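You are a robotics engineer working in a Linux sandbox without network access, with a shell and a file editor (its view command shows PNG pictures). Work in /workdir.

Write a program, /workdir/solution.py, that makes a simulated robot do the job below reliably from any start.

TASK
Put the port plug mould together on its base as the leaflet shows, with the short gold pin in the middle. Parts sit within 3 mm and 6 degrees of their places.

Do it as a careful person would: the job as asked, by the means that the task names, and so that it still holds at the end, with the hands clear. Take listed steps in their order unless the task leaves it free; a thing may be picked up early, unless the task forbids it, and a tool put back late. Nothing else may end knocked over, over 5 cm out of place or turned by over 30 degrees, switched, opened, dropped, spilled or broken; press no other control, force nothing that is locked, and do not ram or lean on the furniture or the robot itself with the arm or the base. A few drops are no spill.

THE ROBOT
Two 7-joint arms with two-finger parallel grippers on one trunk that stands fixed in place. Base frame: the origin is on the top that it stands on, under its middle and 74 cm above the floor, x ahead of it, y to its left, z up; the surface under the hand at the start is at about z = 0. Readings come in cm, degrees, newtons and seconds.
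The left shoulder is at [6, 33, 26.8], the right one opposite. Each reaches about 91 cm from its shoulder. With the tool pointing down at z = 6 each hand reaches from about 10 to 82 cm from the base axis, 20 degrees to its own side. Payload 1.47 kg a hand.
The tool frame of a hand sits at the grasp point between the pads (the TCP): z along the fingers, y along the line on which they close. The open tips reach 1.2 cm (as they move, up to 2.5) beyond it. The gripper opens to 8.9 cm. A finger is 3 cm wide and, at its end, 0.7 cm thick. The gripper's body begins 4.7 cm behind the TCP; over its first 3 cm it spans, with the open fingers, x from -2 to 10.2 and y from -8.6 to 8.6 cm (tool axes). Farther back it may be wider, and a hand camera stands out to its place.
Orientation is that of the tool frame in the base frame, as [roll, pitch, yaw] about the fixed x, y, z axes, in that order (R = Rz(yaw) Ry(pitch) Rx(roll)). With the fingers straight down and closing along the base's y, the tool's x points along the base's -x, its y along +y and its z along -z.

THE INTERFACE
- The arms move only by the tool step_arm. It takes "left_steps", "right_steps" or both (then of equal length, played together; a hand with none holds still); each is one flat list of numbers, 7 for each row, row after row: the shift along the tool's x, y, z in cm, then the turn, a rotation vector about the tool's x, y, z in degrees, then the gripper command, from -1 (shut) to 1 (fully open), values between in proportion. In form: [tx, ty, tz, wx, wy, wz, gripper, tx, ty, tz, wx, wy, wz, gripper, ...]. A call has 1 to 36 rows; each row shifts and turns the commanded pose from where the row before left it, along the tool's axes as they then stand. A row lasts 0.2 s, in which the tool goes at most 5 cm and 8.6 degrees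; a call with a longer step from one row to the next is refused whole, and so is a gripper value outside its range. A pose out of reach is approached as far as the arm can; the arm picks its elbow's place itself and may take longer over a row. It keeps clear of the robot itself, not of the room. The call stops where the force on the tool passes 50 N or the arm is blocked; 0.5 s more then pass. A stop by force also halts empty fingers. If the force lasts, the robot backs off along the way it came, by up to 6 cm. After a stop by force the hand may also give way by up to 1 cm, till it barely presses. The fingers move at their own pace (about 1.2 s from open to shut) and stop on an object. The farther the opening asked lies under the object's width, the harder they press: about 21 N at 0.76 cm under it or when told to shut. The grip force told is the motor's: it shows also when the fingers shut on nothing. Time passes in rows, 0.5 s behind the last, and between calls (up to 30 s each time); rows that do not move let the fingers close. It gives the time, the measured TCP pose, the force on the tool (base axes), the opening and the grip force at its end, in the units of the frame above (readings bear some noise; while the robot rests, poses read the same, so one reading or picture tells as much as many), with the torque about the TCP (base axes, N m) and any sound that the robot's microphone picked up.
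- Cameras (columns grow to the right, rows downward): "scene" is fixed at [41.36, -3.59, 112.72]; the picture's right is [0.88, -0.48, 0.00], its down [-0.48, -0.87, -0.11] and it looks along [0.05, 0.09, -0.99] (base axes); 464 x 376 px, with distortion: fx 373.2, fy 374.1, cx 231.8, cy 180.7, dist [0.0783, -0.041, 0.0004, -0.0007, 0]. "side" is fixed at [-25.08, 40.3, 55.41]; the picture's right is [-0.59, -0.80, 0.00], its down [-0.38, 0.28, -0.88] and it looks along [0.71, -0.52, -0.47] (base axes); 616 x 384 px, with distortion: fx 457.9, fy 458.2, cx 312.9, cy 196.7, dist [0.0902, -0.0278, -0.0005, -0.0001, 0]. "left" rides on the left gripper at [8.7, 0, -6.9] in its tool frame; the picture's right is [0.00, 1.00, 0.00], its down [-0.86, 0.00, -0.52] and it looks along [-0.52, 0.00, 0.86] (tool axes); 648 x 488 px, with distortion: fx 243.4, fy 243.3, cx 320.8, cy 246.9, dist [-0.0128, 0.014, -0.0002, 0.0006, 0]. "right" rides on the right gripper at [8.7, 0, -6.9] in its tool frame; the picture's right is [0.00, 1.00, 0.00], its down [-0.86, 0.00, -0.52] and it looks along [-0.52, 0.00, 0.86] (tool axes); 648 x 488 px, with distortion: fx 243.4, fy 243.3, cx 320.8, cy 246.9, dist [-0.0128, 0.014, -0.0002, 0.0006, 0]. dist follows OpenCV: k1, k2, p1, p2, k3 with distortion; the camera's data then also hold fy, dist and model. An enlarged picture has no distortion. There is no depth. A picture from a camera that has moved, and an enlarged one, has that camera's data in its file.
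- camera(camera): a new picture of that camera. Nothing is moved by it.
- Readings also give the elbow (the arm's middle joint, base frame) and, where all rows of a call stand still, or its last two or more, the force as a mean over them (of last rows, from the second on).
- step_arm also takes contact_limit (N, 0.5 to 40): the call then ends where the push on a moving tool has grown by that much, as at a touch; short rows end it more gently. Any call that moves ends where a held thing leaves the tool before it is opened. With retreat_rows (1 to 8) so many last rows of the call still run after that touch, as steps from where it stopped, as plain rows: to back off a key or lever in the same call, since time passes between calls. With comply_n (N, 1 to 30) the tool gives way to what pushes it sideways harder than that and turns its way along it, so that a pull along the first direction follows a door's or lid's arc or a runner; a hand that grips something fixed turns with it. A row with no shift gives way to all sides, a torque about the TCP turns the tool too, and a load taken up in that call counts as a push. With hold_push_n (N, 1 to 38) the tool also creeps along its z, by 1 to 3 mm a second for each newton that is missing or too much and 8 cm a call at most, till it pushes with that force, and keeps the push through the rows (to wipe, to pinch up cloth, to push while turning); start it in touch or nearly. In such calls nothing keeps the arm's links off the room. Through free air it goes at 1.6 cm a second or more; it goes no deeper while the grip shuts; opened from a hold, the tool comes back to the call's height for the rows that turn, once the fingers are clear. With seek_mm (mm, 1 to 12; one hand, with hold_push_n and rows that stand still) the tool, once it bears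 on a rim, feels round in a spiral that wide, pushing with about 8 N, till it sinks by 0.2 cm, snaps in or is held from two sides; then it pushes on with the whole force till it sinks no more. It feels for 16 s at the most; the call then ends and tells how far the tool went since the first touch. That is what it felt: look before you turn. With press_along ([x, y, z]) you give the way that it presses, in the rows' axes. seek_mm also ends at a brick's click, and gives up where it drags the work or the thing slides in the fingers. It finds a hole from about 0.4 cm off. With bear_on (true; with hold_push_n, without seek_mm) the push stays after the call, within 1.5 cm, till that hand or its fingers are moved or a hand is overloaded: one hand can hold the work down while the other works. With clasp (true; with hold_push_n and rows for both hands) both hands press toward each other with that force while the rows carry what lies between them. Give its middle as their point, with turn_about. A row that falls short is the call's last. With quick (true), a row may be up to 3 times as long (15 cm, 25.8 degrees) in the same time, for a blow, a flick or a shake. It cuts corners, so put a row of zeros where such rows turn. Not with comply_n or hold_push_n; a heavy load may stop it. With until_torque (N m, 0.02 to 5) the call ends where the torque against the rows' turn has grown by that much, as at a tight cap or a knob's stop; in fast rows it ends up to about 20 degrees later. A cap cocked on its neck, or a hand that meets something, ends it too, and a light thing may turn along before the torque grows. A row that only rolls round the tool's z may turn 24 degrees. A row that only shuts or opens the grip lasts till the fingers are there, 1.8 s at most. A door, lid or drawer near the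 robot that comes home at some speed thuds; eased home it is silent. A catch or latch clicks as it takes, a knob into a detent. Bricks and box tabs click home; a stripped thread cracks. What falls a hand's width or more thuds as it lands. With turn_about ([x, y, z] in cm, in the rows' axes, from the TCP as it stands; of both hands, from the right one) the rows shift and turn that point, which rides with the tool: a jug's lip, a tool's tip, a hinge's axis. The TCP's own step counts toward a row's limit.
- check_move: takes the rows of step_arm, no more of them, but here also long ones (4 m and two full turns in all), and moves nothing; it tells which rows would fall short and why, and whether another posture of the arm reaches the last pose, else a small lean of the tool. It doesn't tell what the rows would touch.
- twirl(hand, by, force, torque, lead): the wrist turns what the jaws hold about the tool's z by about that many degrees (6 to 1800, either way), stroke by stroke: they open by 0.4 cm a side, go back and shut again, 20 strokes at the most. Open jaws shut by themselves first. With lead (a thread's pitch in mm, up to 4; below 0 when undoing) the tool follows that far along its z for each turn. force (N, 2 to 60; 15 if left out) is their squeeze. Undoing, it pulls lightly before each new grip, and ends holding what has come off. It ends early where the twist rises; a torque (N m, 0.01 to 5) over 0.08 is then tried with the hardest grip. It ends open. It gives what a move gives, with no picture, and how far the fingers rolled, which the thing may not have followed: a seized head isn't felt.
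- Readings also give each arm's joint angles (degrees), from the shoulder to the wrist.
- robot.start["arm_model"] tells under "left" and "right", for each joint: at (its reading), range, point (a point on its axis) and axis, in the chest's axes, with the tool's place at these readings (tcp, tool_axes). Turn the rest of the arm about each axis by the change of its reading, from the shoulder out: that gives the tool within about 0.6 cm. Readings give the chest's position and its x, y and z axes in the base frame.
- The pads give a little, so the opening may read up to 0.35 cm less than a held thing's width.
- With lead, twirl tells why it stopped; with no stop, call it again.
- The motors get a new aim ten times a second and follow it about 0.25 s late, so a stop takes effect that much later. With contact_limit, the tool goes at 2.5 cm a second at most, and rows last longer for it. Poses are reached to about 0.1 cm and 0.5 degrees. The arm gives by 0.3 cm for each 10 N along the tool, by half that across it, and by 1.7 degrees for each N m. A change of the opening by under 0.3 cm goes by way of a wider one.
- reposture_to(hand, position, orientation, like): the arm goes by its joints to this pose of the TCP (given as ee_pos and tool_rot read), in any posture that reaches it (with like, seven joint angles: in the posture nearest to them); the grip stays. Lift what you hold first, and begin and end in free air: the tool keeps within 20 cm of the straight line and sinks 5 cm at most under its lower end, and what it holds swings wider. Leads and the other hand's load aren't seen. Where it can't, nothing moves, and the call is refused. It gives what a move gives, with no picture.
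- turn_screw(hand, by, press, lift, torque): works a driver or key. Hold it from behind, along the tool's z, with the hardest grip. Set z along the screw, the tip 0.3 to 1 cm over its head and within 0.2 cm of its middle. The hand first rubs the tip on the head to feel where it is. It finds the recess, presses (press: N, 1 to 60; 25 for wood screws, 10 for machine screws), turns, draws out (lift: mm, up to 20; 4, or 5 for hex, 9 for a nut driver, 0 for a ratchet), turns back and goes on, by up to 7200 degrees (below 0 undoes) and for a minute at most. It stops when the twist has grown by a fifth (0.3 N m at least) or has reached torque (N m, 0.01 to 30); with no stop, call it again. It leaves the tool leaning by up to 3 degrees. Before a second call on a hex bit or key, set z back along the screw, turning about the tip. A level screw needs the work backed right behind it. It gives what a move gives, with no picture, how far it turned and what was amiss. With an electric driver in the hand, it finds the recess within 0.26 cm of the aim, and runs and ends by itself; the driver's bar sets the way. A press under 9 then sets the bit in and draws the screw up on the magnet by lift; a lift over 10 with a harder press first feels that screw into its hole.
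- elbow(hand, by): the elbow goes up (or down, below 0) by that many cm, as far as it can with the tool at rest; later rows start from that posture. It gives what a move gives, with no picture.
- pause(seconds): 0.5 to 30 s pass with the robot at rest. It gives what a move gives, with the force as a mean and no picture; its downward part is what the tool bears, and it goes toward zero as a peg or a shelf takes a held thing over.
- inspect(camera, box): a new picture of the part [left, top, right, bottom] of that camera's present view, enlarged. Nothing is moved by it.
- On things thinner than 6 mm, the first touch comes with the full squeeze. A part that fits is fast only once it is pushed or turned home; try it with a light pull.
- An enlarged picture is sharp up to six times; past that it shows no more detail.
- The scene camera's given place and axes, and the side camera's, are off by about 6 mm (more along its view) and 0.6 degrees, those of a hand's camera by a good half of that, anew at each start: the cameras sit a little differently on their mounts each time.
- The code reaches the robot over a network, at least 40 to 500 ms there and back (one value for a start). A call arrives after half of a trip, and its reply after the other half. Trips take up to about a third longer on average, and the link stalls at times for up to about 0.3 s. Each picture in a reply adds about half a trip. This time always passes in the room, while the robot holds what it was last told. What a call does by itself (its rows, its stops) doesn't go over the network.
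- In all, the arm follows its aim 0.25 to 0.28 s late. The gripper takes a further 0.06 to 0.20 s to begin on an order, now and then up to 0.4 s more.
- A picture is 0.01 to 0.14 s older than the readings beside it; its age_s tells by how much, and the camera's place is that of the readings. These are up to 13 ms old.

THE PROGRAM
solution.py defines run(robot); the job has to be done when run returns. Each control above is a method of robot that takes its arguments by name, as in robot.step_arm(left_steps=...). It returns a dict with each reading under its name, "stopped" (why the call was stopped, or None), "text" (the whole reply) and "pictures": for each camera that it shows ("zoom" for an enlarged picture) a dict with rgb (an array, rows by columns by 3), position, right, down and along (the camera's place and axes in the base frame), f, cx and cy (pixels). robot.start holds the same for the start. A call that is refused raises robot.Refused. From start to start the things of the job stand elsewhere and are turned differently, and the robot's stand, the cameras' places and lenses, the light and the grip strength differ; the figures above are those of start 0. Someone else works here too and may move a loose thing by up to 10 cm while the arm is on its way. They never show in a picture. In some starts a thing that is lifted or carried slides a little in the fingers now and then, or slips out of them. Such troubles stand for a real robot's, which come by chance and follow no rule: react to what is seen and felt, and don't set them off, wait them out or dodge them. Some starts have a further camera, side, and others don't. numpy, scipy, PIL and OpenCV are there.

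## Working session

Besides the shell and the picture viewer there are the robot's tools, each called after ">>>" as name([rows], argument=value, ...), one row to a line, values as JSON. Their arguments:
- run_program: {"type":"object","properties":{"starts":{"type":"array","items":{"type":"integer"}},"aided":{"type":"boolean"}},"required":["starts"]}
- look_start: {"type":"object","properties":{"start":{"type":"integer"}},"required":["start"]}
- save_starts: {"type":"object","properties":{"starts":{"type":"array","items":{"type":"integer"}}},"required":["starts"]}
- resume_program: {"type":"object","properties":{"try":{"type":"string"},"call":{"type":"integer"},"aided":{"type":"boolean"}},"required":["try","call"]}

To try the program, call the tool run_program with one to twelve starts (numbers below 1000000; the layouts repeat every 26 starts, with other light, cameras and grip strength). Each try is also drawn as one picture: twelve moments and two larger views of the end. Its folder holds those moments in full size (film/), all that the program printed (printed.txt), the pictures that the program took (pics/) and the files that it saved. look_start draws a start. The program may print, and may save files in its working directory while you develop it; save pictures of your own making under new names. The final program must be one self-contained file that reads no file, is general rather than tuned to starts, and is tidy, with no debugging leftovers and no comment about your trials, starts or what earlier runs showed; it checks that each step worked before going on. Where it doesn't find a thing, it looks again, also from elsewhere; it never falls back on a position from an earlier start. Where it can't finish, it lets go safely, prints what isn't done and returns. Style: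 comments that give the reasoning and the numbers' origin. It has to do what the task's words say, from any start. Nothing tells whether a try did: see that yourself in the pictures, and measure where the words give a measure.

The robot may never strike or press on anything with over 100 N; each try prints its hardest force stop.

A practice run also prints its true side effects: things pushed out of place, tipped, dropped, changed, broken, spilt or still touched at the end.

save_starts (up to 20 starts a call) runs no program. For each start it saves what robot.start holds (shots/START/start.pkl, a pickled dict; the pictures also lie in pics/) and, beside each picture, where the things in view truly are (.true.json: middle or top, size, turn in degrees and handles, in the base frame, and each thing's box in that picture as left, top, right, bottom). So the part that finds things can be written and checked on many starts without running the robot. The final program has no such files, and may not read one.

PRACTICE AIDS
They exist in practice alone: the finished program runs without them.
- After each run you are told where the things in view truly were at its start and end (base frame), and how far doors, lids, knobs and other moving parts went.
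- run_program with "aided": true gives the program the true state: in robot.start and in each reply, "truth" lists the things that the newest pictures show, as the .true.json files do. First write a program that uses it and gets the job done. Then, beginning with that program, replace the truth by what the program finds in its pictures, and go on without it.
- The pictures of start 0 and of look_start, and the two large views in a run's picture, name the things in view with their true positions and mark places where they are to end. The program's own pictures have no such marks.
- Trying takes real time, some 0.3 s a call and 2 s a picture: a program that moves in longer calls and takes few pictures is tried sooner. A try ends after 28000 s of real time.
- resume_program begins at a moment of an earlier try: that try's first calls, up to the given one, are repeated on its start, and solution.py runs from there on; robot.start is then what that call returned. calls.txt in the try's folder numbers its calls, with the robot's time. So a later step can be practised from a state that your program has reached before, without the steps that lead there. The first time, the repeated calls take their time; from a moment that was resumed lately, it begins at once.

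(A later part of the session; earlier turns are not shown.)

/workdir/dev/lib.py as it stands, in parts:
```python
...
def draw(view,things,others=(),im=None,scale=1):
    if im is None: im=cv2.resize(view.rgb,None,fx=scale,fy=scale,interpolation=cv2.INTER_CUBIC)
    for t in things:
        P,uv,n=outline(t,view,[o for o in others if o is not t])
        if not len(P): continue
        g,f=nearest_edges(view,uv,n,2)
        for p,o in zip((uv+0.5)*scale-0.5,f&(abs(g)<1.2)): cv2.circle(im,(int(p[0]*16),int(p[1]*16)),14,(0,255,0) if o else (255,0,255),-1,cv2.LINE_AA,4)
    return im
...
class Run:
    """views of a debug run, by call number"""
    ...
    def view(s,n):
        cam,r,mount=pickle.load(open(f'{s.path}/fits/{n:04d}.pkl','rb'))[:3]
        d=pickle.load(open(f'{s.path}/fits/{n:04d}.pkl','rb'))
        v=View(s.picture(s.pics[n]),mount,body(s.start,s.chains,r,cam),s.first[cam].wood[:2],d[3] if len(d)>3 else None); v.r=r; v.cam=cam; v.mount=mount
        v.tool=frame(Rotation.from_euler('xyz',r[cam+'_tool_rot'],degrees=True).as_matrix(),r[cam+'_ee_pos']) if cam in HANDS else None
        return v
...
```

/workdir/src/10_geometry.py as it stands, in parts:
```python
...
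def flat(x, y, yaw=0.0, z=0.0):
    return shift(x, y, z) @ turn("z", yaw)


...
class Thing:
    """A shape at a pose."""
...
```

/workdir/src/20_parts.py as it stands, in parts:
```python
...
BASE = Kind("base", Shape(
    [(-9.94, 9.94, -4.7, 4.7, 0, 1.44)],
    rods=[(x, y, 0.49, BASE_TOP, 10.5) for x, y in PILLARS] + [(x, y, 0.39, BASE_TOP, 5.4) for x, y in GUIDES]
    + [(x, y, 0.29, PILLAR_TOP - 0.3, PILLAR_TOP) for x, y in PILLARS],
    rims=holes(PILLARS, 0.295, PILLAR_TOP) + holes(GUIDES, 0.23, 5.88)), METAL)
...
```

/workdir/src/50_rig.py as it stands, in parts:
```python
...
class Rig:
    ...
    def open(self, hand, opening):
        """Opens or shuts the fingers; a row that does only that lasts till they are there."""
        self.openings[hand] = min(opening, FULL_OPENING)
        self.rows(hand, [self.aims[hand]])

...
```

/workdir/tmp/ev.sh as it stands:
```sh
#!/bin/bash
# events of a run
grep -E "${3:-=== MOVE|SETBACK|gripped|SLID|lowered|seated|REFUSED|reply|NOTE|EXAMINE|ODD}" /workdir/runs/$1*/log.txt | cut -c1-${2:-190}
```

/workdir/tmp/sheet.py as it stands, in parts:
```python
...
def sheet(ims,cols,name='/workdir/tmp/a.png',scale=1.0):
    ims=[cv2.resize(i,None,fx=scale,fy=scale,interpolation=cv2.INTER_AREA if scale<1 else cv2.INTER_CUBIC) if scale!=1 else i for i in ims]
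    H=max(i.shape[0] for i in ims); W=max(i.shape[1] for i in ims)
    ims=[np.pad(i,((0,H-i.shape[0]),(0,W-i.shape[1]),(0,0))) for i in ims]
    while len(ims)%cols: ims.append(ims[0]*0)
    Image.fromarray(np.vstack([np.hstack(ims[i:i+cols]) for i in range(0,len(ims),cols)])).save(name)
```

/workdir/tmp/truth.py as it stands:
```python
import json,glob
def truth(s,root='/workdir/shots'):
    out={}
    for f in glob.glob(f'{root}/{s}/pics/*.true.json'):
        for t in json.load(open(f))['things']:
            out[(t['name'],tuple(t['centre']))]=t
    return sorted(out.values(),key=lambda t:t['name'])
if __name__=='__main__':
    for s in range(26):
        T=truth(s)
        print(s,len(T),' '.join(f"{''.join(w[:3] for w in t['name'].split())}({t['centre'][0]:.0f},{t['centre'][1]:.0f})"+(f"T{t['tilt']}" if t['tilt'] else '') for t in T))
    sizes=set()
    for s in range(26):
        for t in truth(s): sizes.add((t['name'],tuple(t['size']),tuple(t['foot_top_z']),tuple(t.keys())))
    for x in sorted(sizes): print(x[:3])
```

>>> run_program(starts=[88,92,97,101,104,109])

```text
start 88: the program ran to its end; ended at 34 s after 22 calls; force stops 0; side effects: none; picture: runs/021_start88/film.png
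truly, at the start (base frame, cm): ejector plate middle [78.1, -22.2, 0.6], turned -49.0 degrees; retainer plate middle [81.9, 7.1, 0.5], turned 159.0 degrees; core plate middle [51.4, -9.5, 0.9], turned 11.0 degrees; cavity plate middle [76.2, 17.1, 1.1], turned 170.0 degrees; cover plate middle [71.1, -0.5, 0.6], turned -96.0 degrees; sprue puller middle [27.5, -11.5, 5.4], turned -180.0 degrees; spacer block middle [55.7, 21.4, 2.3], turned -150.0 degrees; ejector pin middle [32.0, -11.5, 6.0], turned -180.0 degrees; return spring middle [52.1, 13.5, 1.2], turned -48.0 degrees; core insert middle [19.2, 9.8, 1.0], turned -38.0 degrees; spacer block middle [22.0, -1.1, 2.3], turned -135.0 degrees; ejector pin middle [23.0, -11.5, 6.0], turned -180.0 degrees; return spring middle [23.6, 7.8, 1.2], turned 12.0 degrees; core insert middle [36.0, 5.1, 1.0], turned 9.0 degrees; sprue bush middle [31.2, 14.9, 2.3], turned -167.0 degrees; locating ring middle [38.8, -13.8, 0.6], turned -67.0 degrees
truly, at the end (base frame, cm): ejector plate middle [78.1, -22.2, 0.6], turned -49.0 degrees; retainer plate middle [81.9, 7.1, 0.5], turned 159.0 degrees; core plate middle [51.4, -9.5, 0.9], turned 11.0 degrees; cavity plate middle [76.2, 17.1, 1.1], turned 170.0 degrees; cover plate middle [71.1, -0.5, 0.6], turned -96.0 degrees; sprue puller middle [27.5, -11.5, 5.4], turned -180.0 degrees; spacer block middle [55.7, 21.4, 2.3], turned -150.0 degrees; ejector pin middle [32.0, -11.5, 6.0], turned -180.0 degrees; return spring middle [52.1, 13.5, 1.2], turned -48.0 degrees; core insert middle [19.2, 9.8, 1.0], turned -38.0 degrees; spacer block middle [22.0, -1.1, 2.3], turned -135.0 degrees; ejector pin middle [23.0, -11.5, 6.0], turned -180.0 degrees; return spring middle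 [23.6, 7.8, 1.2], turned 12.0 degrees; core insert middle [36.0, 5.1, 1.0], turned 9.0 degrees; sprue bush middle [31.2, 14.9, 2.3], turned -167.0 degrees; locating ring middle [38.8, -13.8, 0.6], turned -67.0 degrees
Stopped: the right camera could not be calibrated. Not fitted: ejector plate, gold pin, ejector pin, ejector pin, retainer plate, spring, spring, spacer block, spacer block, core plate, core insert, core insert, cavity plate, cover plate, sprue bush, locating ring.

start 92: the program crashed; ended at 112 s after 106 calls; force stops 0; side effects: none; picture: runs/021_start92/film.png
truly, at the start (base frame, cm): ejector plate middle [5.4, -12.6, 0.6], turned 1.0 degrees; retainer plate middle [22.0, 14.6, 0.5], turned 68.0 degrees; core plate middle [10.9, 12.4, 0.9], turned -84.0 degrees; cavity plate middle [21.9, -20.4, 1.1], turned 118.0 degrees; cover plate middle [47.5, -16.5, 0.6], turned -8.0 degrees; sprue puller middle [62.3, 14.0, 5.4], turned 13.0 degrees; spacer block middle [80.0, -9.6, 2.3], turned -149.0 degrees; ejector pin middle [57.9, 12.9, 6.0], turned 13.0 degrees; return spring middle [59.4, -8.8, 1.2], turned 1.0 degrees; core insert middle [54.0, -3.8, 1.0], turned 95.0 degrees; spacer block middle [40.4, 13.4, 2.3], turned -69.0 degrees; ejector pin middle [66.7, 15.0, 6.0], turned 13.0 degrees; return spring middle [66.2, 1.4, 1.2], turned 106.0 degrees; core insert middle [33.0, 8.9, 1.0], turned -166.0 degrees; sprue bush middle [65.2, -8.8, 2.3], turned 24.0 degrees; locating ring middle [82.5, 7.1, 0.6], turned 64.0 degrees
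truly, at the end (base frame, cm): ejector plate middle [-3.4, -12.7, 0.6], turned 1.0 degrees; retainer plate middle [22.0, 14.6, 0.5], turned 68.0 degrees; core plate middle [10.9, 12.4, 0.9], turned -84.0 degrees; cavity plate middle [21.9, -20.4, 1.1], turned 118.0 degrees; cover plate middle [47.5, -16.5, 0.6], turned -8.0 degrees; sprue puller middle [62.3, 14.0, 5.4], turned 13.0 degrees; spacer block middle [80.0, -9.6, 2.3], turned -149.0 degrees; ejector pin middle [57.9, 12.9, 6.0], turned 13.0 degrees; return spring middle [59.4, -8.8, 1.2], turned 1.0 degrees; core insert middle [54.0, -3.8, 1.0], turned 95.0 degrees; spacer block middle [40.4, 13.4, 2.3], turned -69.0 degrees; ejector pin middle [66.7, 15.0, 6.0], turned 13.0 degrees; return spring middle [66.2, 1.4, 1.2], turned 106.0 degrees; core insert middle [33.0, 8.9, 1.0], turned -166.0 degrees; sprue bush middle [65.2, -8.8, 2.3], turned 24.0 degrees; locating ring middle [82.5, 7.1, 0.6], turned 64.0 degrees
setback ejector plate the ejector plate is not where it was
Traceback (most recent call last):
  File "solution.py", line 2375, in run
    job.assemble()
    ~~~~~~~~~~~~^^
  File "solution.py", line 2353, in assemble
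    self.advance()
    ~~~~~~~~~~~~^^
  File "solution.py", line 2279, in advance
    self.survey(next(iter(self.lost)))
    ~~~~~~~~~~~^^^^^^^^^^^^^^^^^^^^^^^
  File "solution.py", line 2483, in _sv
    log('NOTE FOUND',[(_p(p.pose),p.middle,p.rest,round(p.slant),round(p.foot,2)) for p in s.loose if p.kind is kind]); _truth(kind)
                                                                                                                        ~~~~~~^^^^^^
  File "solution.py", line 2461, in _truth
    for t in getattr(_RIG[0].robot,'truth',None) or []:
             ^^^^^^^^^^^^^^^^^^^^^^^^^^^^^^^^^^^^^^^^^
TypeError: 'function' object is not iterable

start 97: the program crashed; ended at 346 s after 253 calls; force stops 0; side effects: none; picture: runs/021_start97/film.png
truly, at the start (base frame, cm): ejector plate middle [61.6, -13.3, 0.6], turned 39.0 degrees; retainer plate middle [84.5, 7.2, 0.5], turned -44.0 degrees; core plate middle [44.5, -11.7, 0.9], turned -160.0 degrees; cavity plate middle [64.4, 20.9, 1.1], turned -125.0 degrees; cover plate middle [84.3, -5.2, 0.6], turned 178.0 degrees; sprue puller middle [23.7, -13.2, 5.4], turned 179.0 degrees; spacer block middle [13.2, 6.0, 2.3], turned 60.0 degrees; ejector pin middle [28.2, -13.3, 6.0], turned 179.0 degrees; return spring middle [28.9, -6.0, 1.2], turned 112.0 degrees; core insert middle [63.7, 2.9, 1.0], turned -1.0 degrees; spacer block middle [47.9, 14.6, 2.3], turned -4.0 degrees; ejector pin middle [19.2, -13.1, 6.0], turned 179.0 degrees; return spring middle [33.4, -10.1, 1.2], turned 29.0 degrees; core insert middle [30.1, 19.4, 1.0], turned -96.0 degrees; sprue bush middle [34.6, -0.5, 2.3], turned -24.0 degrees; locating ring middle [25.5, -26.1, 0.6], turned -93.0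 degrees
truly, at the end (base frame, cm): ejector plate middle [49.5, 0.5, 2.2], turned 0.0 degrees; retainer plate middle [84.9, 7.4, 0.5], turned -47.0 degrees; core plate middle [44.5, -11.7, 0.9], turned -160.0 degrees; cavity plate middle [64.4, 20.9, 1.1], turned -125.0 degrees; cover plate middle [84.3, -5.2, 0.6], turned 178.0 degrees; sprue puller middle [49.5, 0.5, 5.2], turned -135.0 degrees; spacer block middle [13.2, 6.0, 2.3], turned 60.0 degrees; ejector pin middle [51.5, 0.5, 5.8], turned -148.0 degrees; return spring middle [28.9, -6.0, 1.2], turned 112.0 degrees; core insert middle [63.7, 2.9, 1.0], turned -1.0 degrees; spacer block middle [47.9, 14.6, 2.3], turned -4.0 degrees; ejector pin middle [47.6, 0.5, 5.8], turned -150.0 degrees; return spring middle [33.4, -10.1, 1.2], turned 29.0 degrees; core insert middle [30.1, 19.4, 1.0], turned -96.0 degrees; sprue bush middle [34.6, -0.5, 2.3], turned -24.0 degrees; locating ring middle [25.5, -26.1, 0.6], turned -93.0 degrees
setback retainer plate stopped in row 9 (left hand): the held thing left the tool; the commanded pose is now the measured o
Traceback (most recent call last):
  File "solution.py", line 2375, in run
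    job.assemble()
    ~~~~~~~~~~~~^^
  File "solution.py", line 2353, in assemble
    self.advance()
    ~~~~~~~~~~~~^^
  File "solution.py", line 2279, in advance
    self.survey(next(iter(self.lost)))
    ~~~~~~~~~~~^^^^^^^^^^^^^^^^^^^^^^^
  File "solution.py", line 2483, in _sv
    log('NOTE FOUND',[(_p(p.pose),p.middle,p.rest,round(p.slant),round(p.foot,2)) for p in s.loose if p.kind is kind]); _truth(kind)
                                                                                                                        ~~~~~~^^^^^^
  File "solution.py", line 2461, in _truth
    for t in getattr(_RIG[0].robot,'truth',None) or []:
             ^^^^^^^^^^^^^^^^^^^^^^^^^^^^^^^^^^^^^^^^^
TypeError: 'function' object is not iterable

start 101: the program crashed; ended at 734 s after 568 calls; force stops 0; side effects: none; picture: runs/021_start101/film.png
truly, at the start (base frame, cm): ejector plate middle [67.0, 9.8, 0.6], turned 91.0 degrees; retainer plate middle [85.8, -7.8, 0.5], turned -165.0 degrees; core plate middle [62.7, -10.9, 0.9], turned 7.0 degrees; cavity plate middle [52.5, 24.0, 1.1], turned 136.0 degrees; cover plate middle [45.7, -12.3, 0.6], turned 66.0 degrees; sprue puller middle [24.7, -14.6, 5.4], turned 151.0 degrees; spacer block middle [11.8, 14.8, 2.3], turned -141.0 degrees; ejector pin middle [28.7, -16.8, 6.0], turned 151.0 degrees; return spring middle [1.4, -10.1, 1.2], turned 51.0 degrees; core insert middle [9.2, -11.3, 1.0], turned -29.0 degrees; spacer block middle [18.5, -0.2, 2.3], turned -132.0 degrees; ejector pin middle [20.8, -12.4, 6.0], turned 151.0 degrees; return spring middle [12.6, 21.8, 1.2], turned 134.0 degrees; core insert middle [8.8, -4.6, 1.0], turned 105.0 degrees; sprue bush middle [34.5, 11.3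, 2.3], turned -57.0 degrees; locating ring middle [25.8, 14.6, 0.6], turned -75.0 degrees
truly, at the end (base frame, cm): ejector plate middle [39.5, 0.5, 2.2], turned 180.0 degrees; retainer plate middle [39.5, 0.5, 3.3], turned 0.0 degrees; core plate middle [39.5, 0.4, 7.1], turned 0.0 degrees; cavity plate middle [52.5, 24.0, 1.1], turned 136.0 degrees; cover plate middle [45.7, -12.3, 0.6], turned 66.0 degrees; sprue puller middle [39.6, 0.5, 5.2], turned 180.0 degrees; spacer block middle [33.3, 0.4, 3.9], turned -180.0 degrees; ejector pin middle [37.6, 0.5, 5.8], turned 180.0 degrees; return spring middle [43.2, 0.4, 5.0], turned 155.0 degrees; core insert middle [41.5, 0.5, 8.2], turned 91.0 degrees; spacer block middle [45.8, 0.6, 3.9], turned -180.0 degrees; ejector pin middle [41.5, 0.5, 5.8], turned 180.0 degrees; return spring middle [35.8, 0.6, 5.0], turned 147.0 degrees; core insert middle [8.9, -4.5, 1.0], turned 98.0 degrees; sprue bush middle [34.5, 11.3, 2.3], turned -57.0 degrees; locating ring middle [25.8, 14.6, 0.6], turned -75.0 degrees
setback spring the spring has swung, so the hand's way must be checked again
setback core insert the core insert is not in the fingers
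Traceback (most recent call last):
  File "solution.py", line 2375, in run
    job.assemble()
    ~~~~~~~~~~~~^^
  File "solution.py", line 2353, in assemble
    self.advance()
    ~~~~~~~~~~~~^^
  File "solution.py", line 2279, in advance
    self.survey(next(iter(self.lost)))
    ~~~~~~~~~~~^^^^^^^^^^^^^^^^^^^^^^^
  File "solution.py", line 2483, in _sv
    log('NOTE FOUND',[(_p(p.pose),p.middle,p.rest,round(p.slant),round(p.foot,2)) for p in s.loose if p.kind is kind]); _truth(kind)
                                                                                                                        ~~~~~~^^^^^^
  File "solution.py", line 2461, in _truth
    for t in getattr(_RIG[0].robot,'truth',None) or []:
             ^^^^^^^^^^^^^^^^^^^^^^^^^^^^^^^^^^^^^^^^^
TypeError: 'function' object is not iterable

start 104: the program crashed; ended at 122 s after 110 calls; force stops 0; side effects: none; picture: runs/021_start104/film.png
truly, at the start (base frame, cm): ejector plate middle [85.1, -6.8, 0.6], turned 89.0 degrees; retainer plate middle [62.7, 23.4, 0.5], turned 152.0 degrees; core plate middle [67.3, -15.5, 0.9], turned 177.0 degrees; cavity plate middle [71.9, 5.9, 1.1], turned -174.0 degrees; cover plate middle [69.2, -3.9, 0.6], turned 166.0 degrees; sprue puller middle [27.3, -12.4, 5.4], turned 175.0 degrees; spacer block middle [25.4, -28.8, 2.3], turned -53.0 degrees; ejector pin middle [31.8, -12.8, 6.0], turned 175.0 degrees; return spring middle [41.2, -11.8, 1.2], turned -92.0 degrees; core insert middle [14.2, 4.9, 1.0], turned 92.0 degrees; spacer block middle [51.0, -12.2, 2.3], turned -47.0 degrees; ejector pin middle [22.8, -11.9, 6.0], turned 175.0 degrees; return spring middle [32.4, 3.0, 1.2], turned 7.0 degrees; core insert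 middle [26.8, 5.9, 1.0], turned -73.0 degrees; sprue bush middle [31.4, 8.1, 2.3], turned -138.0 degrees; locating ring middle [41.2, 15.7, 0.6], turned -108.0 degrees
truly, at the end (base frame, cm): ejector plate middle [85.1, -6.8, 0.6], turned 89.0 degrees; retainer plate middle [62.7, 23.4, 0.5], turned 152.0 degrees; core plate middle [67.3, -15.5, 0.9], turned 177.0 degrees; cavity plate middle [71.9, 5.9, 1.1], turned -174.0 degrees; cover plate middle [83.1, 23.9, 0.6], turned -180.0 degrees; sprue puller middle [27.3, -12.4, 5.4], turned 175.0 degrees; spacer block middle [25.4, -28.8, 2.3], turned -53.0 degrees; ejector pin middle [31.8, -12.8, 6.0], turned 175.0 degrees; return spring middle [41.2, -11.8, 1.2], turned -92.0 degrees; core insert middle [14.2, 4.9, 1.0], turned 92.0 degrees; spacer block middle [51.0, -12.2, 2.3], turned -47.0 degrees; ejector pin middle [22.8, -11.9, 6.0], turned 175.0 degrees; return spring middle [32.4, 3.0, 1.2], turned 7.0 degrees; core insert middle [26.8, 5.9, 1.0], turned -73.0 degrees; sprue bush middle [31.4, 8.1, 2.3], turned -138.0 degrees; locating ring middle [41.2, 15.7, 0.6], turned -108.0 degrees
Traceback (most recent call last):
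  File "solution.py", line 2375, in run
    job.assemble()
    ~~~~~~~~~~~~^^
  File "solution.py", line 2353, in assemble
    self.advance()
    ~~~~~~~~~~~~^^
  File "solution.py", line 2279, in advance
    self.survey(next(iter(self.lost)))
    ~~~~~~~~~~~^^^^^^^^^^^^^^^^^^^^^^^
  File "solution.py", line 2483, in _sv
    log('NOTE FOUND',[(_p(p.pose),p.middle,p.rest,round(p.slant),round(p.foot,2)) for p in s.loose if p.kind is kind]); _truth(kind)
                                                                                                                        ~~~~~~^^^^^^
  File "solution.py", line 2461, in _truth
    for t in getattr(_RIG[0].robot,'truth',None) or []:
             ^^^^^^^^^^^^^^^^^^^^^^^^^^^^^^^^^^^^^^^^^
TypeError: 'function' object is not iterable

start 109: the program crashed; ended at 542 s after 490 calls; force stops 0; side effects: none; picture: runs/021_start109/film.png
truly, at the start (base frame, cm): ejector plate middle [69.2, 5.3, 0.6], turned 161.0 degrees; retainer plate middle [66.0, -6.0, 0.5], turned 96.0 degrees; core plate middle [68.7, -16.4, 0.9], turned -177.0 degrees; cavity plate middle [68.8, 25.2, 1.1], turned -74.0 degrees; cover plate middle [49.5, 18.9, 0.6], turned -161.0 degrees; sprue puller middle [34.2, -12.8, 5.4], turned 163.0 degrees; spacer block middle [31.1, 0.5, 2.3], turned 91.0 degrees; ejector pin middle [38.6, -14.0, 6.0], turned 163.0 degrees; return spring middle [15.2, -11.0, 1.2], turned -161.0 degrees; core insert middle [50.0, 7.5, 1.0], turned 157.0 degrees; spacer block middle [46.2, -9.5, 2.3], turned -160.0 degrees; ejector pin middle [29.9, -11.5, 6.0], turned 163.0 degrees; return spring middle [4.4, -6.7, 1.2], turned 56.0 degrees; core insert middle [45.6, -18.0, 1.0], turned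 -56.0 degrees; sprue bush middle [7.8, -18.8, 2.3], turned -68.0 degrees; locating ring middle [11.4, 13.9, 0.6], turned 75.0 degrees
truly, at the end (base frame, cm): ejector plate middle [49.6, 0.5, 2.2], turned -180.0 degrees; retainer plate middle [49.5, 0.5, 3.3], turned 0.0 degrees; core plate middle [68.3, -16.3, 0.9], turned -172.0 degrees; cavity plate middle [68.8, 25.2, 1.1], turned -74.0 degrees; cover plate middle [49.5, 18.9, 0.6], turned -161.0 degrees; sprue puller middle [49.5, 0.5, 5.2], turned 170.0 degrees; spacer block middle [55.8, 0.4, 3.9], turned 180.0 degrees; ejector pin middle [51.5, 0.5, 5.8], turned -180.0 degrees; return spring middle [53.3, 0.4, 5.0], turned -84.0 degrees; core insert middle [50.0, 7.5, 1.0], turned 157.0 degrees; spacer block middle [43.4, 0.5, 3.9], turned -180.0 degrees; ejector pin middle [47.5, 0.5, 5.8], turned -166.0 degrees; return spring middle [45.9, 0.5, 5.0], turned 116.0 degrees; core insert middle [45.6, -18.0, 1.0], turned -56.0 degrees; sprue bush middle [7.8, -18.8, 2.3], turned -68.0 degrees; locating ring middle [11.4, 13.9, 0.6], turned 75.0 degrees
setback spring the sprue bush has turned up in a new place
setback core plate stopped in row 8 (right hand): the held thing left the tool; the commanded pose is now the measured 
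Traceback (most recent call last):
  File "solution.py", line 2375, in run
    job.assemble()
    ~~~~~~~~~~~~^^
  File "solution.py", line 2353, in assemble
    self.advance()
    ~~~~~~~~~~~~^^
  File "solution.py", line 2279, in advance
    self.survey(next(iter(self.lost)))
    ~~~~~~~~~~~^^^^^^^^^^^^^^^^^^^^^^^
  File "solution.py", line 2483, in _sv
    log('NOTE FOUND',[(_p(p.pose),p.middle,p.rest,round(p.slant),round(p.foot,2)) for p in s.loose if p.kind is kind]); _truth(kind)
                                                                                                                        ~~~~~~^^^^^^
  File "solution.py", line 2461, in _truth
    for t in getattr(_RIG[0].robot,'truth',None) or []:
             ^^^^^^^^^^^^^^^^^^^^^^^^^^^^^^^^^^^^^^^^^
TypeError: 'function' object is not iterable
```

```bash
cd /workdir; sed -i "s/getattr(_RIG\[0\].robot,'truth',None) or \[\]/_RIG[0].robot.__dict__.get('truth',[])/" dev/exp9.py; cut -c1-220 runs/021_start88/log.txt | tail -32; cat tmp/t25.out; tail -7 tmp/mem.out; sed -n 1,30p tmp/mem.out
```

```text
[0 t0 c3] fit base [0] (55.16,-5.58,0.06 yaw100.6 lean0.0) d [-0.08 -0.09  0.06] [0.   0.   3.76] share 0.27 n378
[0 t0 c3] fit base [0] (53.16,-4.91,-0.02 yaw91.8 lean0.0) d [-0.1  -0.15 -0.02] [-0.   -0.    0.42] share 0.23 n380
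[0 t0 c3] fit base [0] (54.04,-5.38,-0.02 yaw76.3 lean0.0) d [ 0.03  0.11 -0.02] [0.   0.   1.32] share 0.30 n389
[0 t0 c3] fit base [0] (49.36,0.78,0.21 yaw0.2 lean0.0) d [-0.13  0.03  0.21] [-0.    0.   -1.13] share 0.90 n349
[0 t0 c3] fit base [0] (49.30,0.83,0.31 yaw0.1 lean0.0) d [ 0.54 -0.41  0.31] [-0.   0.   1.5] share 0.90 n349
[0 t0 c3] fit base [0] (86.78,-51.10,0.01 yaw13.1 lean0.0) d [-0.08 -0.08  0.01] [ 0.   -0.    0.82] share 0.08 n354
[0 t0 c3] fit base [0] (84.86,-51.89,0.14 yaw0.1 lean0.0) d [ 0.03 -0.19  0.14] [ 0.   -0.   -3.98] share 0.10 n381
[0 t0 c3] fit base [0] (85.83,-51.62,-0.05 yaw5.6 lean0.0) d [-0.01  0.08 -0.05] [-0.    0.    1.53] share 0.08 n374
[0 t0 c4] fit base [0] (21.80,49.03,-0.03 yaw90.7 lean0.0) d [ 0.07 -0.12 -0.03] [ 0.    0.   -0.69] share 0.08 n348
[0 t0 c4] fit base [0] (20.42,48.99,0.04 yaw90.2 lean0.0) d [0.07 0.18 0.04] [-0.    0.   -1.12] share 0.08 n318
[0 t0 c4] fit base [0] (19.24,48.98,0.04 yaw90.4 lean0.0) d [-0.07  0.18  0.04] [-0.   -0.   -1.01] share 0.08 n276
[0 t0 c4] fit base [0] (49.38,0.97,-0.04 yaw0.1 lean0.0) d [-0.09 -0.03 -0.04] [ 0.   -0.    1.43] share 0.82 n367
[0 t0 c4] fit base [0] (49.10,0.87,0.16 yaw0.1 lean0.0) d [0.33 0.1  0.16] [ 0.    0.   -1.21] share 0.80 n368
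[0 t0 c4] fit base [0] (49.66,1.08,-0.24 yaw0.0 lean0.0) d [-0.49 -0.15 -0.24] [ 0.   -0.    1.39] share 0.81 n364
[0 t0 c4] fit base [0] (54.60,-4.23,-0.00 yaw75.5 lean0.0) d [-0.11  0.04 -0.  ] [-0.    0.    0.46] share 0.32 n388
[0 t0 c4] fit base [0] (53.99,-4.42,0.05 yaw74.8 lean0.0) d [-0.01  0.08  0.05] [-0.   -0.   -0.17] share 0.31 n388
[0 t0 c5] fit base [0] (55.33,-4.28,-0.04 yaw91.7 lean0.0) d [-0.08 -0.01 -0.04] [-0.    0.    0.29] share 0.30 n375
[0 t0 c5] fit base [0] (77.17,44.93,0.04 yaw33.9 lean0.0) d [-0.01  0.08  0.04] [-0.   -0.   -0.18] share 0.43 n364
[0 t0 c5] fit base [0] (78.18,45.59,0.09 yaw33.8 lean0.0) d [0.03 0.09 0.09] [-0.    0.   -0.27] share 0.45 n371
[0 t0 c5] fit base [0] (76.18,44.27,0.01 yaw34.0 lean0.0) d [-0.03  0.06  0.01] [-0.   -0.   -0.13] share 0.43 n366
[0 t0 c5] fit other [0, 0, 0] (41.09,-24.79,0.37 yaw-177.6 lean61.2) d [ 0.74  0.01 -0.  ] [ 0.    0.   -0.72] share 0.65 n273
[1 t8 c5] swing l x1 (45.21,22.50,59.12 yaw-14.8 lean10.1) off [-0.01  0.02  0.01] q [ 20   0  -5  55   0 115   0] dq [ 6  0 -5  0  0  0  0] F [0.2, -0.5, -0.3] w 8.84 
[2 t9 c5] rows r n1  (36.79,-13.40,35.71 yaw-179.9 lean0.1) off [ 0.   -0.01 -0.01] [0. 0. 0.] F [-0.5, 0.6, -1.1] w 8.85 q [  40  -22   -6  117   -2   85 -145] 
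[3 t14 c5] swing r x1 (52.60,-3.98,20.26 yaw-52.3 lean0.1) off [ 0.01  0.04 -0.05] q [ 34  16  -3 100   1  63  84] dq [ 2  0 -3  0  1  0 -1] F [-0.2, 0.3, 0.7] w 8.85 
[6 t18 c6] swing r x1 (64.60,-11.43,21.58 yaw-37.3 lean24.8) off [0.07 0.01 0.03] q [ 11  53   3  40  17 102  52] dq [-1  0  3  0 -2  0  1] F [0.4, 0.0, 0.6] w 8.85 
[9 t20 c6] swing r x1 (53.37,1.52,18.60 yaw17.7 lean0.1) off [-0.04  0.    0.01] q [36 24  1 92  0 64 19] dq [-1  0  1  0  0  0  0] F [-1.1, -1.0, -0.7] w 8.85 
[12 t23 c6] swing r x1 (50.59,1.14,31.93 yaw37.6 lean20.2) off [ 0.01 -0.06 -0.02] q [ 34   1   4 108   0  51   0] dq [-4  0  4  0  0  0  0] F [0.0, -0.2, -0.7] w 8.85 
[15 t26 c6] swing r x1 (45.19,10.19,16.01 yaw112.6 lean25.0) off [ 0.04 -0.03  0.03] q [ 55  37   1  77 -22  82 -50] dq [-1  0  1  0 -1  0  0] F [-0.1, 0.4, -0.8] w 8.85 
[18 t28 c6] swing r x1 (43.85,7.26,26.27 yaw127.6 lean0.1) off [-0.   -0.04 -0.03] q [ 45  15   2  92  -1  73 -80] dq [-2  0  2  0 -1  0  0] F [0.4, -0.3, 0.1] w 8.85 
[20 t29 c6] fit base [5, 8, 11, 14, 17, 20] (49.26,0.22,-0.02 yaw179.9 lean0.0) d [-0.06  0.01 -0.02] [-0.    0.   -0.21] share 0.42 n2203 [0.16 0.07 0.4 ] [-0.17 -0.2   0.16]
[20 t29 c7] fit base [5, 8, 11, 14, 17, 20] (49.27,0.21,-0.06 yaw179.6 lean0.0) d [ 0.   -0.01 -0.04] [-0.    0.   -0.29] share 0.44 n2202 [0.22 0.05 0.41] [-0.18 -0.32  0.37]
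[22 t34 c7] swing r x1 (45.20,-22.51,59.06 yaw15.0 lean10.2) off [-0.03 -0.04 -0.05] q [ 30   0 -14  56   0 114   0] dq [ 15   0 -14   1   0   0   0] F [0.3, 0.4, -0.8] w 8.85 
0  <put cover plate(69,-4) l t15 6s> <drag ejector plate(85,-7) r t45 3s> 24
1  <drag ejector plate(3,-16) l t25 18s> <drag ejector plate(7,-11) l t25 11s> <put retainer plate(4,14) r t45 23s> 65
2  <seat spring(83,-9) r t32 1s> <put sprue bush(73,-6) l t15 5s> 21
3  <seat core plate(82,-17) r t30 1s> <drag cavity plate(89,11) l t45 7s> <seat cavity plate(77,19) l t30 2s> 22
4  <drag ejector plate(0,21) r t60 27s> <drag cavity plate(5,-16) l t25 7s> <seat locating ring(86,10) l t45 0s> 46
5  <put sprue bush(8,-19) l t30 14s> 26
6  <drag ejector plate(87,6) l t45 6s> <put ejector plate(84,1) r t45 0s> <put core plate(73,-0) l t15 5s> <drag retainer plate(86,-18) r t25 3s> <put sprue bush(14,-26) r t30 3s> 25
7  <put retainer plate(14,4) l t45 7s> route retainer plate 2 4 1s <seat spring(85,-2) r t32 0s> 18
8  <drag retainer plate(4,18) l t25 47s> <seat spring(82,7) l t32 1s> <seat locating ring(83,13) l t30 0s> 62
9  <put ejector plate(80,1) l t30 1s> <seat spring(7,3) l t32 5s> <put spacer block(12,-20) l t30 17s> <drag locating ring(4,-21) l t25 199s> <seat locating ring(9,-18) l t30 18s> 274
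10  <put retainer plate(82,7) l t30 2s> 20
11  <drag ejector plate(81,1) l t45 11s> <put ejector plate(75,1) r t30 2s> <seat spacer block(9,17) r t30 4s> 35
12  <drag retainer plate(88,-20) r t45 6s> <put retainer plate(83,-17) r t45 1s> <seat spring(33,-34) l t22 12s> route spring 2 4 1s 55
13  <put cover plate(69,2) l t0 11s> <drag retainer plate(88,-7) r t45 7s> <put retainer plate(79,-5) r t45 1s> 36
14  <put ejector plate(5,-13) r t30 13s> <seat locating ring(82,7) l t30 0s> 22
15  <put cover plate(72,2) l t15 12s> <drag retainer plate(89,-9) r t45 12s> <put retainer plate(78,-0) l t45 1s> 36
16  <put spacer block(8,-22) r t30 2s> 12
17  <drag ejector plate(83,8) l t25 12s> <put ejector plate(79,12) l t30 1s> route spring 2 4 1s 29
18  <put core insert(6,-4) l t22 17s> 39
19  <put retainer plate(84,7) l t45 1s> <seat cover plate(84,-5) r t45 0s> 15
20  <seat spacer block(11,-20) l t30 5s> 19
21  <seat spring(86,7) l t32 1s> <seat locating ring(81,-1) l t30 0s> 11
22  <drag retainer plate(87,-4) r t45 6s> <put retainer plate(81,-3) l t45 1s> 17
23  <put retainer plate(86,-8) r t45 1s> 31
24  <seat spring(-8,6) l t32 7s> route spring 3 3 4s 27
25  <put ejector plate(80,6) l t30 1s> <put retainer plate(85,-19) r t60 1s> 14
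14860  0.4 /process_api --firecracker-init --addr 0.0.0.0:2024 --max-ws-buffer-size 32768 --block-local-connections --lo
14:20:58
Mem:            3984         340        3308          13         579        3644
  RSS %CPU CMD
14156  0.4 /process_api --firecracker-init --addr 0.0.0.0:2024 --max-ws-buffer-size 32768 --block-local-connections --lo
 5116  0.0 bash /dev/fd/3
14:03:56
Mem:            3984         349        3485          13         389        3635
  RSS %CPU CMD
13468  0.3 /process_api --firecracker-init --addr 0.0.0.0:2024 --max-ws-buffer-size 32768 --block-local-connections --lo
14:04:26
Mem:            3984         408        3377          13         439        3576
  RSS %CPU CMD
13472  0.3 /process_api --firecracker-init --addr 0.0.0.0:2024 --max-ws-buffer-size 32768 --block-local-connections --lo
14:04:57
Mem:            3984         685        3086          13         452        3298
  RSS %CPU CMD
14:05:27
Mem:            3984        1006        2756          13         461        2977
  RSS %CPU CMD
14:05:57
Mem:            3984        1036        2724          13         464        2948
  RSS %CPU CMD
```

```bash
cd /workdir; for s in 92 104; do echo == $s; tmp/ev.sh 021_start$s 230; done; for s in 97 109 101; do echo == $s; tmp/ev.sh 021_start$s 230 | tail -14; done
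```

```text
== 92
[40 t47 c8] NOTE SURVEY None {}
[90 t78 c28] === MOVE ejector plate right (5.41,-12.66,-0.03 yaw1.3 lean0.0) rest 0 tool (5.51,-12.66,2.88 yaw1.3 lean30.0) ('put', '(64.54,-26.38,0.00 yaw-120.0 lean0.0)')
[100 t105 c29] SETBACK the ejector plate is not where it was
[102 t109 c29] NOTE SURVEY ejector plate {'ejector plate': array([  5.34, -12.59,   0.56])}
[106 t112 c29] NOTE FOUND [('(-3.49,-12.77,-0.04 yaw1.2 lean0.0)', array([ -3.49, -12.77,   0.56]), 0, 0, 0.0)]
== 104
[37 t49 c8] NOTE SURVEY None {}
[74 t63 c23] === MOVE cover plate left (69.17,-3.97,-0.14 yaw165.7 lean0.0) rest 0 tool (69.07,-3.95,2.88 yaw-14.3 lean30.0) ('put', '(83.02,23.89,0.00 yaw180.0 lean0.0)')
[87 t92 c24] gripped cover plate 5.59 27.7 [-0.11 -0.    0.02]
[106 t118 c25] NOTE SURVEY retainer plate {'retainer plate': array([62.67, 23.36,  0.6 ])}
[110 t122 c26] NOTE FOUND [('(62.66,23.41,-0.01 yaw152.4 lean0.0)', array([62.66, 23.41,  0.49]), 0, 0, 0.0)]
== 97
[202 t272 c29] gripped ejector pin 0.78 28.2 [0.01 0.   0.12]
[218 t294 c30] lowered ejector pin (1.93,-0.00,2.39 yaw0.0 lean0.2) off [0.05 0.02] left 0.01 of 0.4 False [-0.8  0.6  0.6]
[223 t301 c30] seated ejector pin [-0.01 -0.03 -0.  ] 0.9538461538461539 65 0.6712329
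[224 t301 c31] seated gold pin [ 0.02 -0.05  0.  ] 0.9384615384615385 65 0.9206349
[225 t301 c31] seated ejector pin [0.04 0.01 0.  ] 0.9452054794520548 73 0.79746836
[225 t301 c32] === MOVE retainer plate left (84.50,7.18,0.05 yaw135.5 lean0.0) rest 0 tool (84.21,7.48,2.86 yaw-44.5 lean45.0) ('put', '(53.45,26.48,0.00 yaw180.0 lean0.0)')
[237 t325 c33] gripped retainer plate 5.61 27.4 [-0.05 -0.   -0.  ]
[239 t329 c33] SETBACK stopped in row 9 (left hand): the held thing left the tool; the commanded pose is now the measured one
[244 t334 c33] seated gold pin [0. 0. 0.] 0.0 0 nan
[247 t338 c34] seated gold pin [ 0.   -0.02 -0.  ] 0.9041095890410958 73 1.0
[248 t338 c34] seated ejector pin [ 0.04  0.03 -0.  ] 0.972972972972973 74 0.53246754
[249 t338 c35] seated ejector pin [-0.03 -0.01  0.  ] 0.9365079365079365 63 0.5
[249 t338 c35] NOTE SURVEY retainer plate {'retainer plate': array([84.21,  7.54, 15.25])}
[253 t345 c36] NOTE FOUND [('(84.68,7.43,-0.06 yaw133.4 lean0.0)', array([84.68,  7.43,  0.44]), 0, 0, 0.0)]
== 109
[409 t438 c51] gripped spacer block 5.57 28.0 [ 0.01 -0.01  0.02]
[425 t454 c52] lowered spacer block (-6.13,0.01,10.68 yaw-0.1 lean0.2) off [-0.06 -0.03] left 9.08 of 9.6 False [-2.4 -0.2 -0.9]
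[427 t460 c52] lowered spacer block (-6.13,0.04,1.51 yaw0.0 lean0.1) off [-0.07 -0.05] left -0.09 of 9.6 False [-1.6  0.6  4.1]
[432 t467 c53] seated spacer block [-0.06  0.05 -0.04] 0.8354430379746836 79 0.974359
[432 t467 c53] === MOVE spacer block left (46.22,-9.41,-0.01 yaw20.0 lean0.0) rest 0 tool (46.22,-9.41,5.39 yaw20.0 lean0.0) seat
[445 t484 c54] gripped spacer block 5.61 27.8 [-0.   -0.    0.07]
[461 t499 c54] lowered spacer block (6.26,0.03,10.70 yaw0.0 lean0.2) off [-0.04 -0.03] left 9.10 of 9.6 False [-1.4 -0.4 -1.1]
[463 t504 c55] lowered spacer block (6.27,0.03,1.49 yaw0.0 lean0.1) off [-0.06 -0.03] left -0.11 of 9.6 False [-3.9  0.9  2.3]
[468 t511 c55] seated spacer block [-0.03  0.01 -0.02] 0.7464788732394366 71 1.0
[468 t511 c55] === MOVE core plate right (68.69,-16.24,0.04 yaw3.4 lean0.0) rest 0 tool (68.68,-16.24,2.49 yaw3.4 lean0.0) seat
[481 t530 c56] gripped core plate 5.6 27.7 [0.02 0.   0.17]
[483 t534 c56] SETBACK stopped in row 8 (right hand): the held thing left the tool; the commanded pose is now the measured one
[486 t537 c56] NOTE SURVEY core plate {'core plate': array([ 68.71, -16.5 ,  16.11])}
[490 t541 c57] NOTE FOUND [('(68.25,-16.19,-0.03 yaw8.7 lean0.0)', array([ 68.25, -16.19,   0.87]), 0, 0, 0.0)]
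== 101
[493 t642 c66] lowered core plate (0.00,-0.06,10.74 yaw0.1 lean0.2) off [-0.01  0.05] left 4.54 of 5.0 False [-0.5 -1.   0.3]
[495 t646 c66] lowered core plate (-0.03,-0.01,6.24 yaw0.1 lean0.2) off [0.02 0.  ] left 0.04 of 5.0 False [ 0.3 -1.4  6. ]
[500 t652 c67] seated core plate [-0.04  0.04  0.04] 0.8893805309734514 226 0.9350649
[500 t652 c69] === MOVE core insert left (9.27,-11.25,0.00 yaw0.0 lean0.0) rest 0 tool (9.27,-11.25,3.63 yaw-120.0 lean0.0) seat
[513 t675 c70] gripped core insert 1.64 27.7 [0.   0.   0.03]
[529 t692 c71] lowered core insert (-1.98,0.05,8.78 yaw-0.0 lean0.1) off [ 0.01 -0.  ] left 1.55 of 2.0 False [-1.   0.4  0.2]
[531 t695 c71] lowered core insert (-1.96,0.07,7.17 yaw-0.0 lean0.2) off [-0.01 -0.01] left -0.06 of 2.0 False [-1.   0.7  3.3]
[536 t700 c71] seated core insert [-0.02 -0.03  0.  ] 0.7922077922077922 77 0.84782606
[536 t700 c73] === MOVE core insert left (8.83,-4.56,-0.00 yaw-0.0 lean0.0) rest 0 tool (8.91,-4.70,3.96 yaw-60.0 lean15.0) seat
[559 t723 c77] gripped core insert 1.57 27.7 [-0.05  0.   -0.01]
[561 t725 c77]   reply {'heard': 'thud'}
[561 t727 c77] SETBACK the core insert is not in the fingers
[563 t730 c77] NOTE SURVEY pin rack {'pin rack': array([ 22.76, -13.53,   1.95]), 'core insert': array([ 8.78, -4.75, 18.53])}
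[568 t733 c78] NOTE FOUND [('(22.75,-13.53,-0.09 yaw150.8 lean0.0)', array([ 22.75, -13.53,   1.91]), 0, 0, 0.0)]
```

```bash
cd /workdir; export OMP_NUM_THREADS=1; cat tmp/sheet.py; cat > tmp/t56.py <<'EOF'
exec(open('/workdir/dev/lib.py').read())
R=Run('021_start88'); V=[R.view(n) for n in (5,8,11,14,17,20)]
base=Thing(BASE.shape,flat(49.38,0.97,180.1,0)); 
print([v.mount for v in V][0])
sheet([draw(v,[Thing(BASE.shape,flat(49.5,0.5,180,0))]) for v in V],3)
EOF
python3 tmp/t56.py; sed -n 1,12p runs/021_start88/log.txt | cut -c1-200
```

```text
import pickle,sys,numpy as np,cv2
from PIL import Image
def sheet(ims,cols,name='/workdir/tmp/a.png',scale=1.0):
    ims=[cv2.resize(i,None,fx=scale,fy=scale,interpolation=cv2.INTER_AREA if scale<1 else cv2.INTER_CUBIC) if scale!=1 else i for i in ims]
    H=max(i.shape[0] for i in ims); W=max(i.shape[1] for i in ims)
    ims=[np.pad(i,((0,H-i.shape[0]),(0,W-i.shape[1]),(0,0))) for i in ims]
    while len(ims)%cols: ims.append(ims[0]*0)
    Image.fromarray(np.vstack([np.hstack(ims[i:i+cols]) for i in range(0,len(ims),cols)])).save(name)
[[1. 0. 0. 0.]
 [0. 1. 0. 0.]
 [0. 0. 1. 0.]
 [0. 0. 0. 1.]]
[0 t0 c1] fit base [0] (50.11,-0.40,0.04 yaw0.2 lean0.0) d [0.11 0.1  0.04] [-0.    0.   -1.13] share 0.73 n395
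[0 t0 c1] fit base [0] (55.43,-7.06,0.02 yaw90.6 lean0.0) d [-0.07 -0.08  0.02] [ 0.   -0.   -0.74] share 0.28 n385
[0 t0 c1] fit base [0] (56.43,-5.50,-0.00 yaw93.2 lean0.0) d [-0.18  0.   -0.  ] [-0.   -0.   -0.92] share 0.21 n385
[0 t0 c1] fit base [0] (56.46,-6.74,0.03 yaw98.1 lean0.0) d [-0.16 -0.12  0.03] [ 0.   -0.   -1.47] share 0.25 n387
[0 t0 c2] fit base [0] (58.30,-33.60,0.02 yaw95.4 lean0.0) d [-0.2   0.01  0.02] [ 0.   0.  -1.4] share 0.38 n379
[0 t0 c2] fit base [0] (60.69,-33.73,0.02 yaw104.4 lean0.0) d [ 0.25 -0.11  0.02] [ 0.    0.   -0.57] share 0.35 n367
[0 t0 c2] fit base [0] (49.36,0.23,0.06 yaw0.1 lean0.0) d [-0.14 -0.01  0.06] [0.   0.   1.42] share 0.92 n362
[0 t0 c2] fit base [0] (49.32,0.20,0.12 yaw0.1 lean0.0) d [0.53 0.2  0.12] [0.   0.   1.44] share 0.92 n363
[0 t0 c2] fit base [0] (73.19,42.30,-0.05 yaw-0.6 lean0.0) d [-0.12 -0.1  -0.05] [ 0.   -0.    0.81] share 0.19 n384
[0 t0 c2] fit base [0] (76.22,42.08,0.11 yaw-0.3 lean0.0) d [ 0.23 -0.03  0.11] [ 0.   -0.    1.05] share 0.20 n360
[0 t0 c2] fit base [0] (72.72,42.88,-0.04 yaw-16.3 lean0.0) d [ 0.   -0.12 -0.04] [ 0.    0.   -1.31] share 0.17 n390
[0 t0 c3] fit base [0] (55.16,-5.58,0.06 yaw100.6 lean0.0) d [-0.08 -0.09  0.06] [0.   0.   3.76] share 0.27 n378
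```

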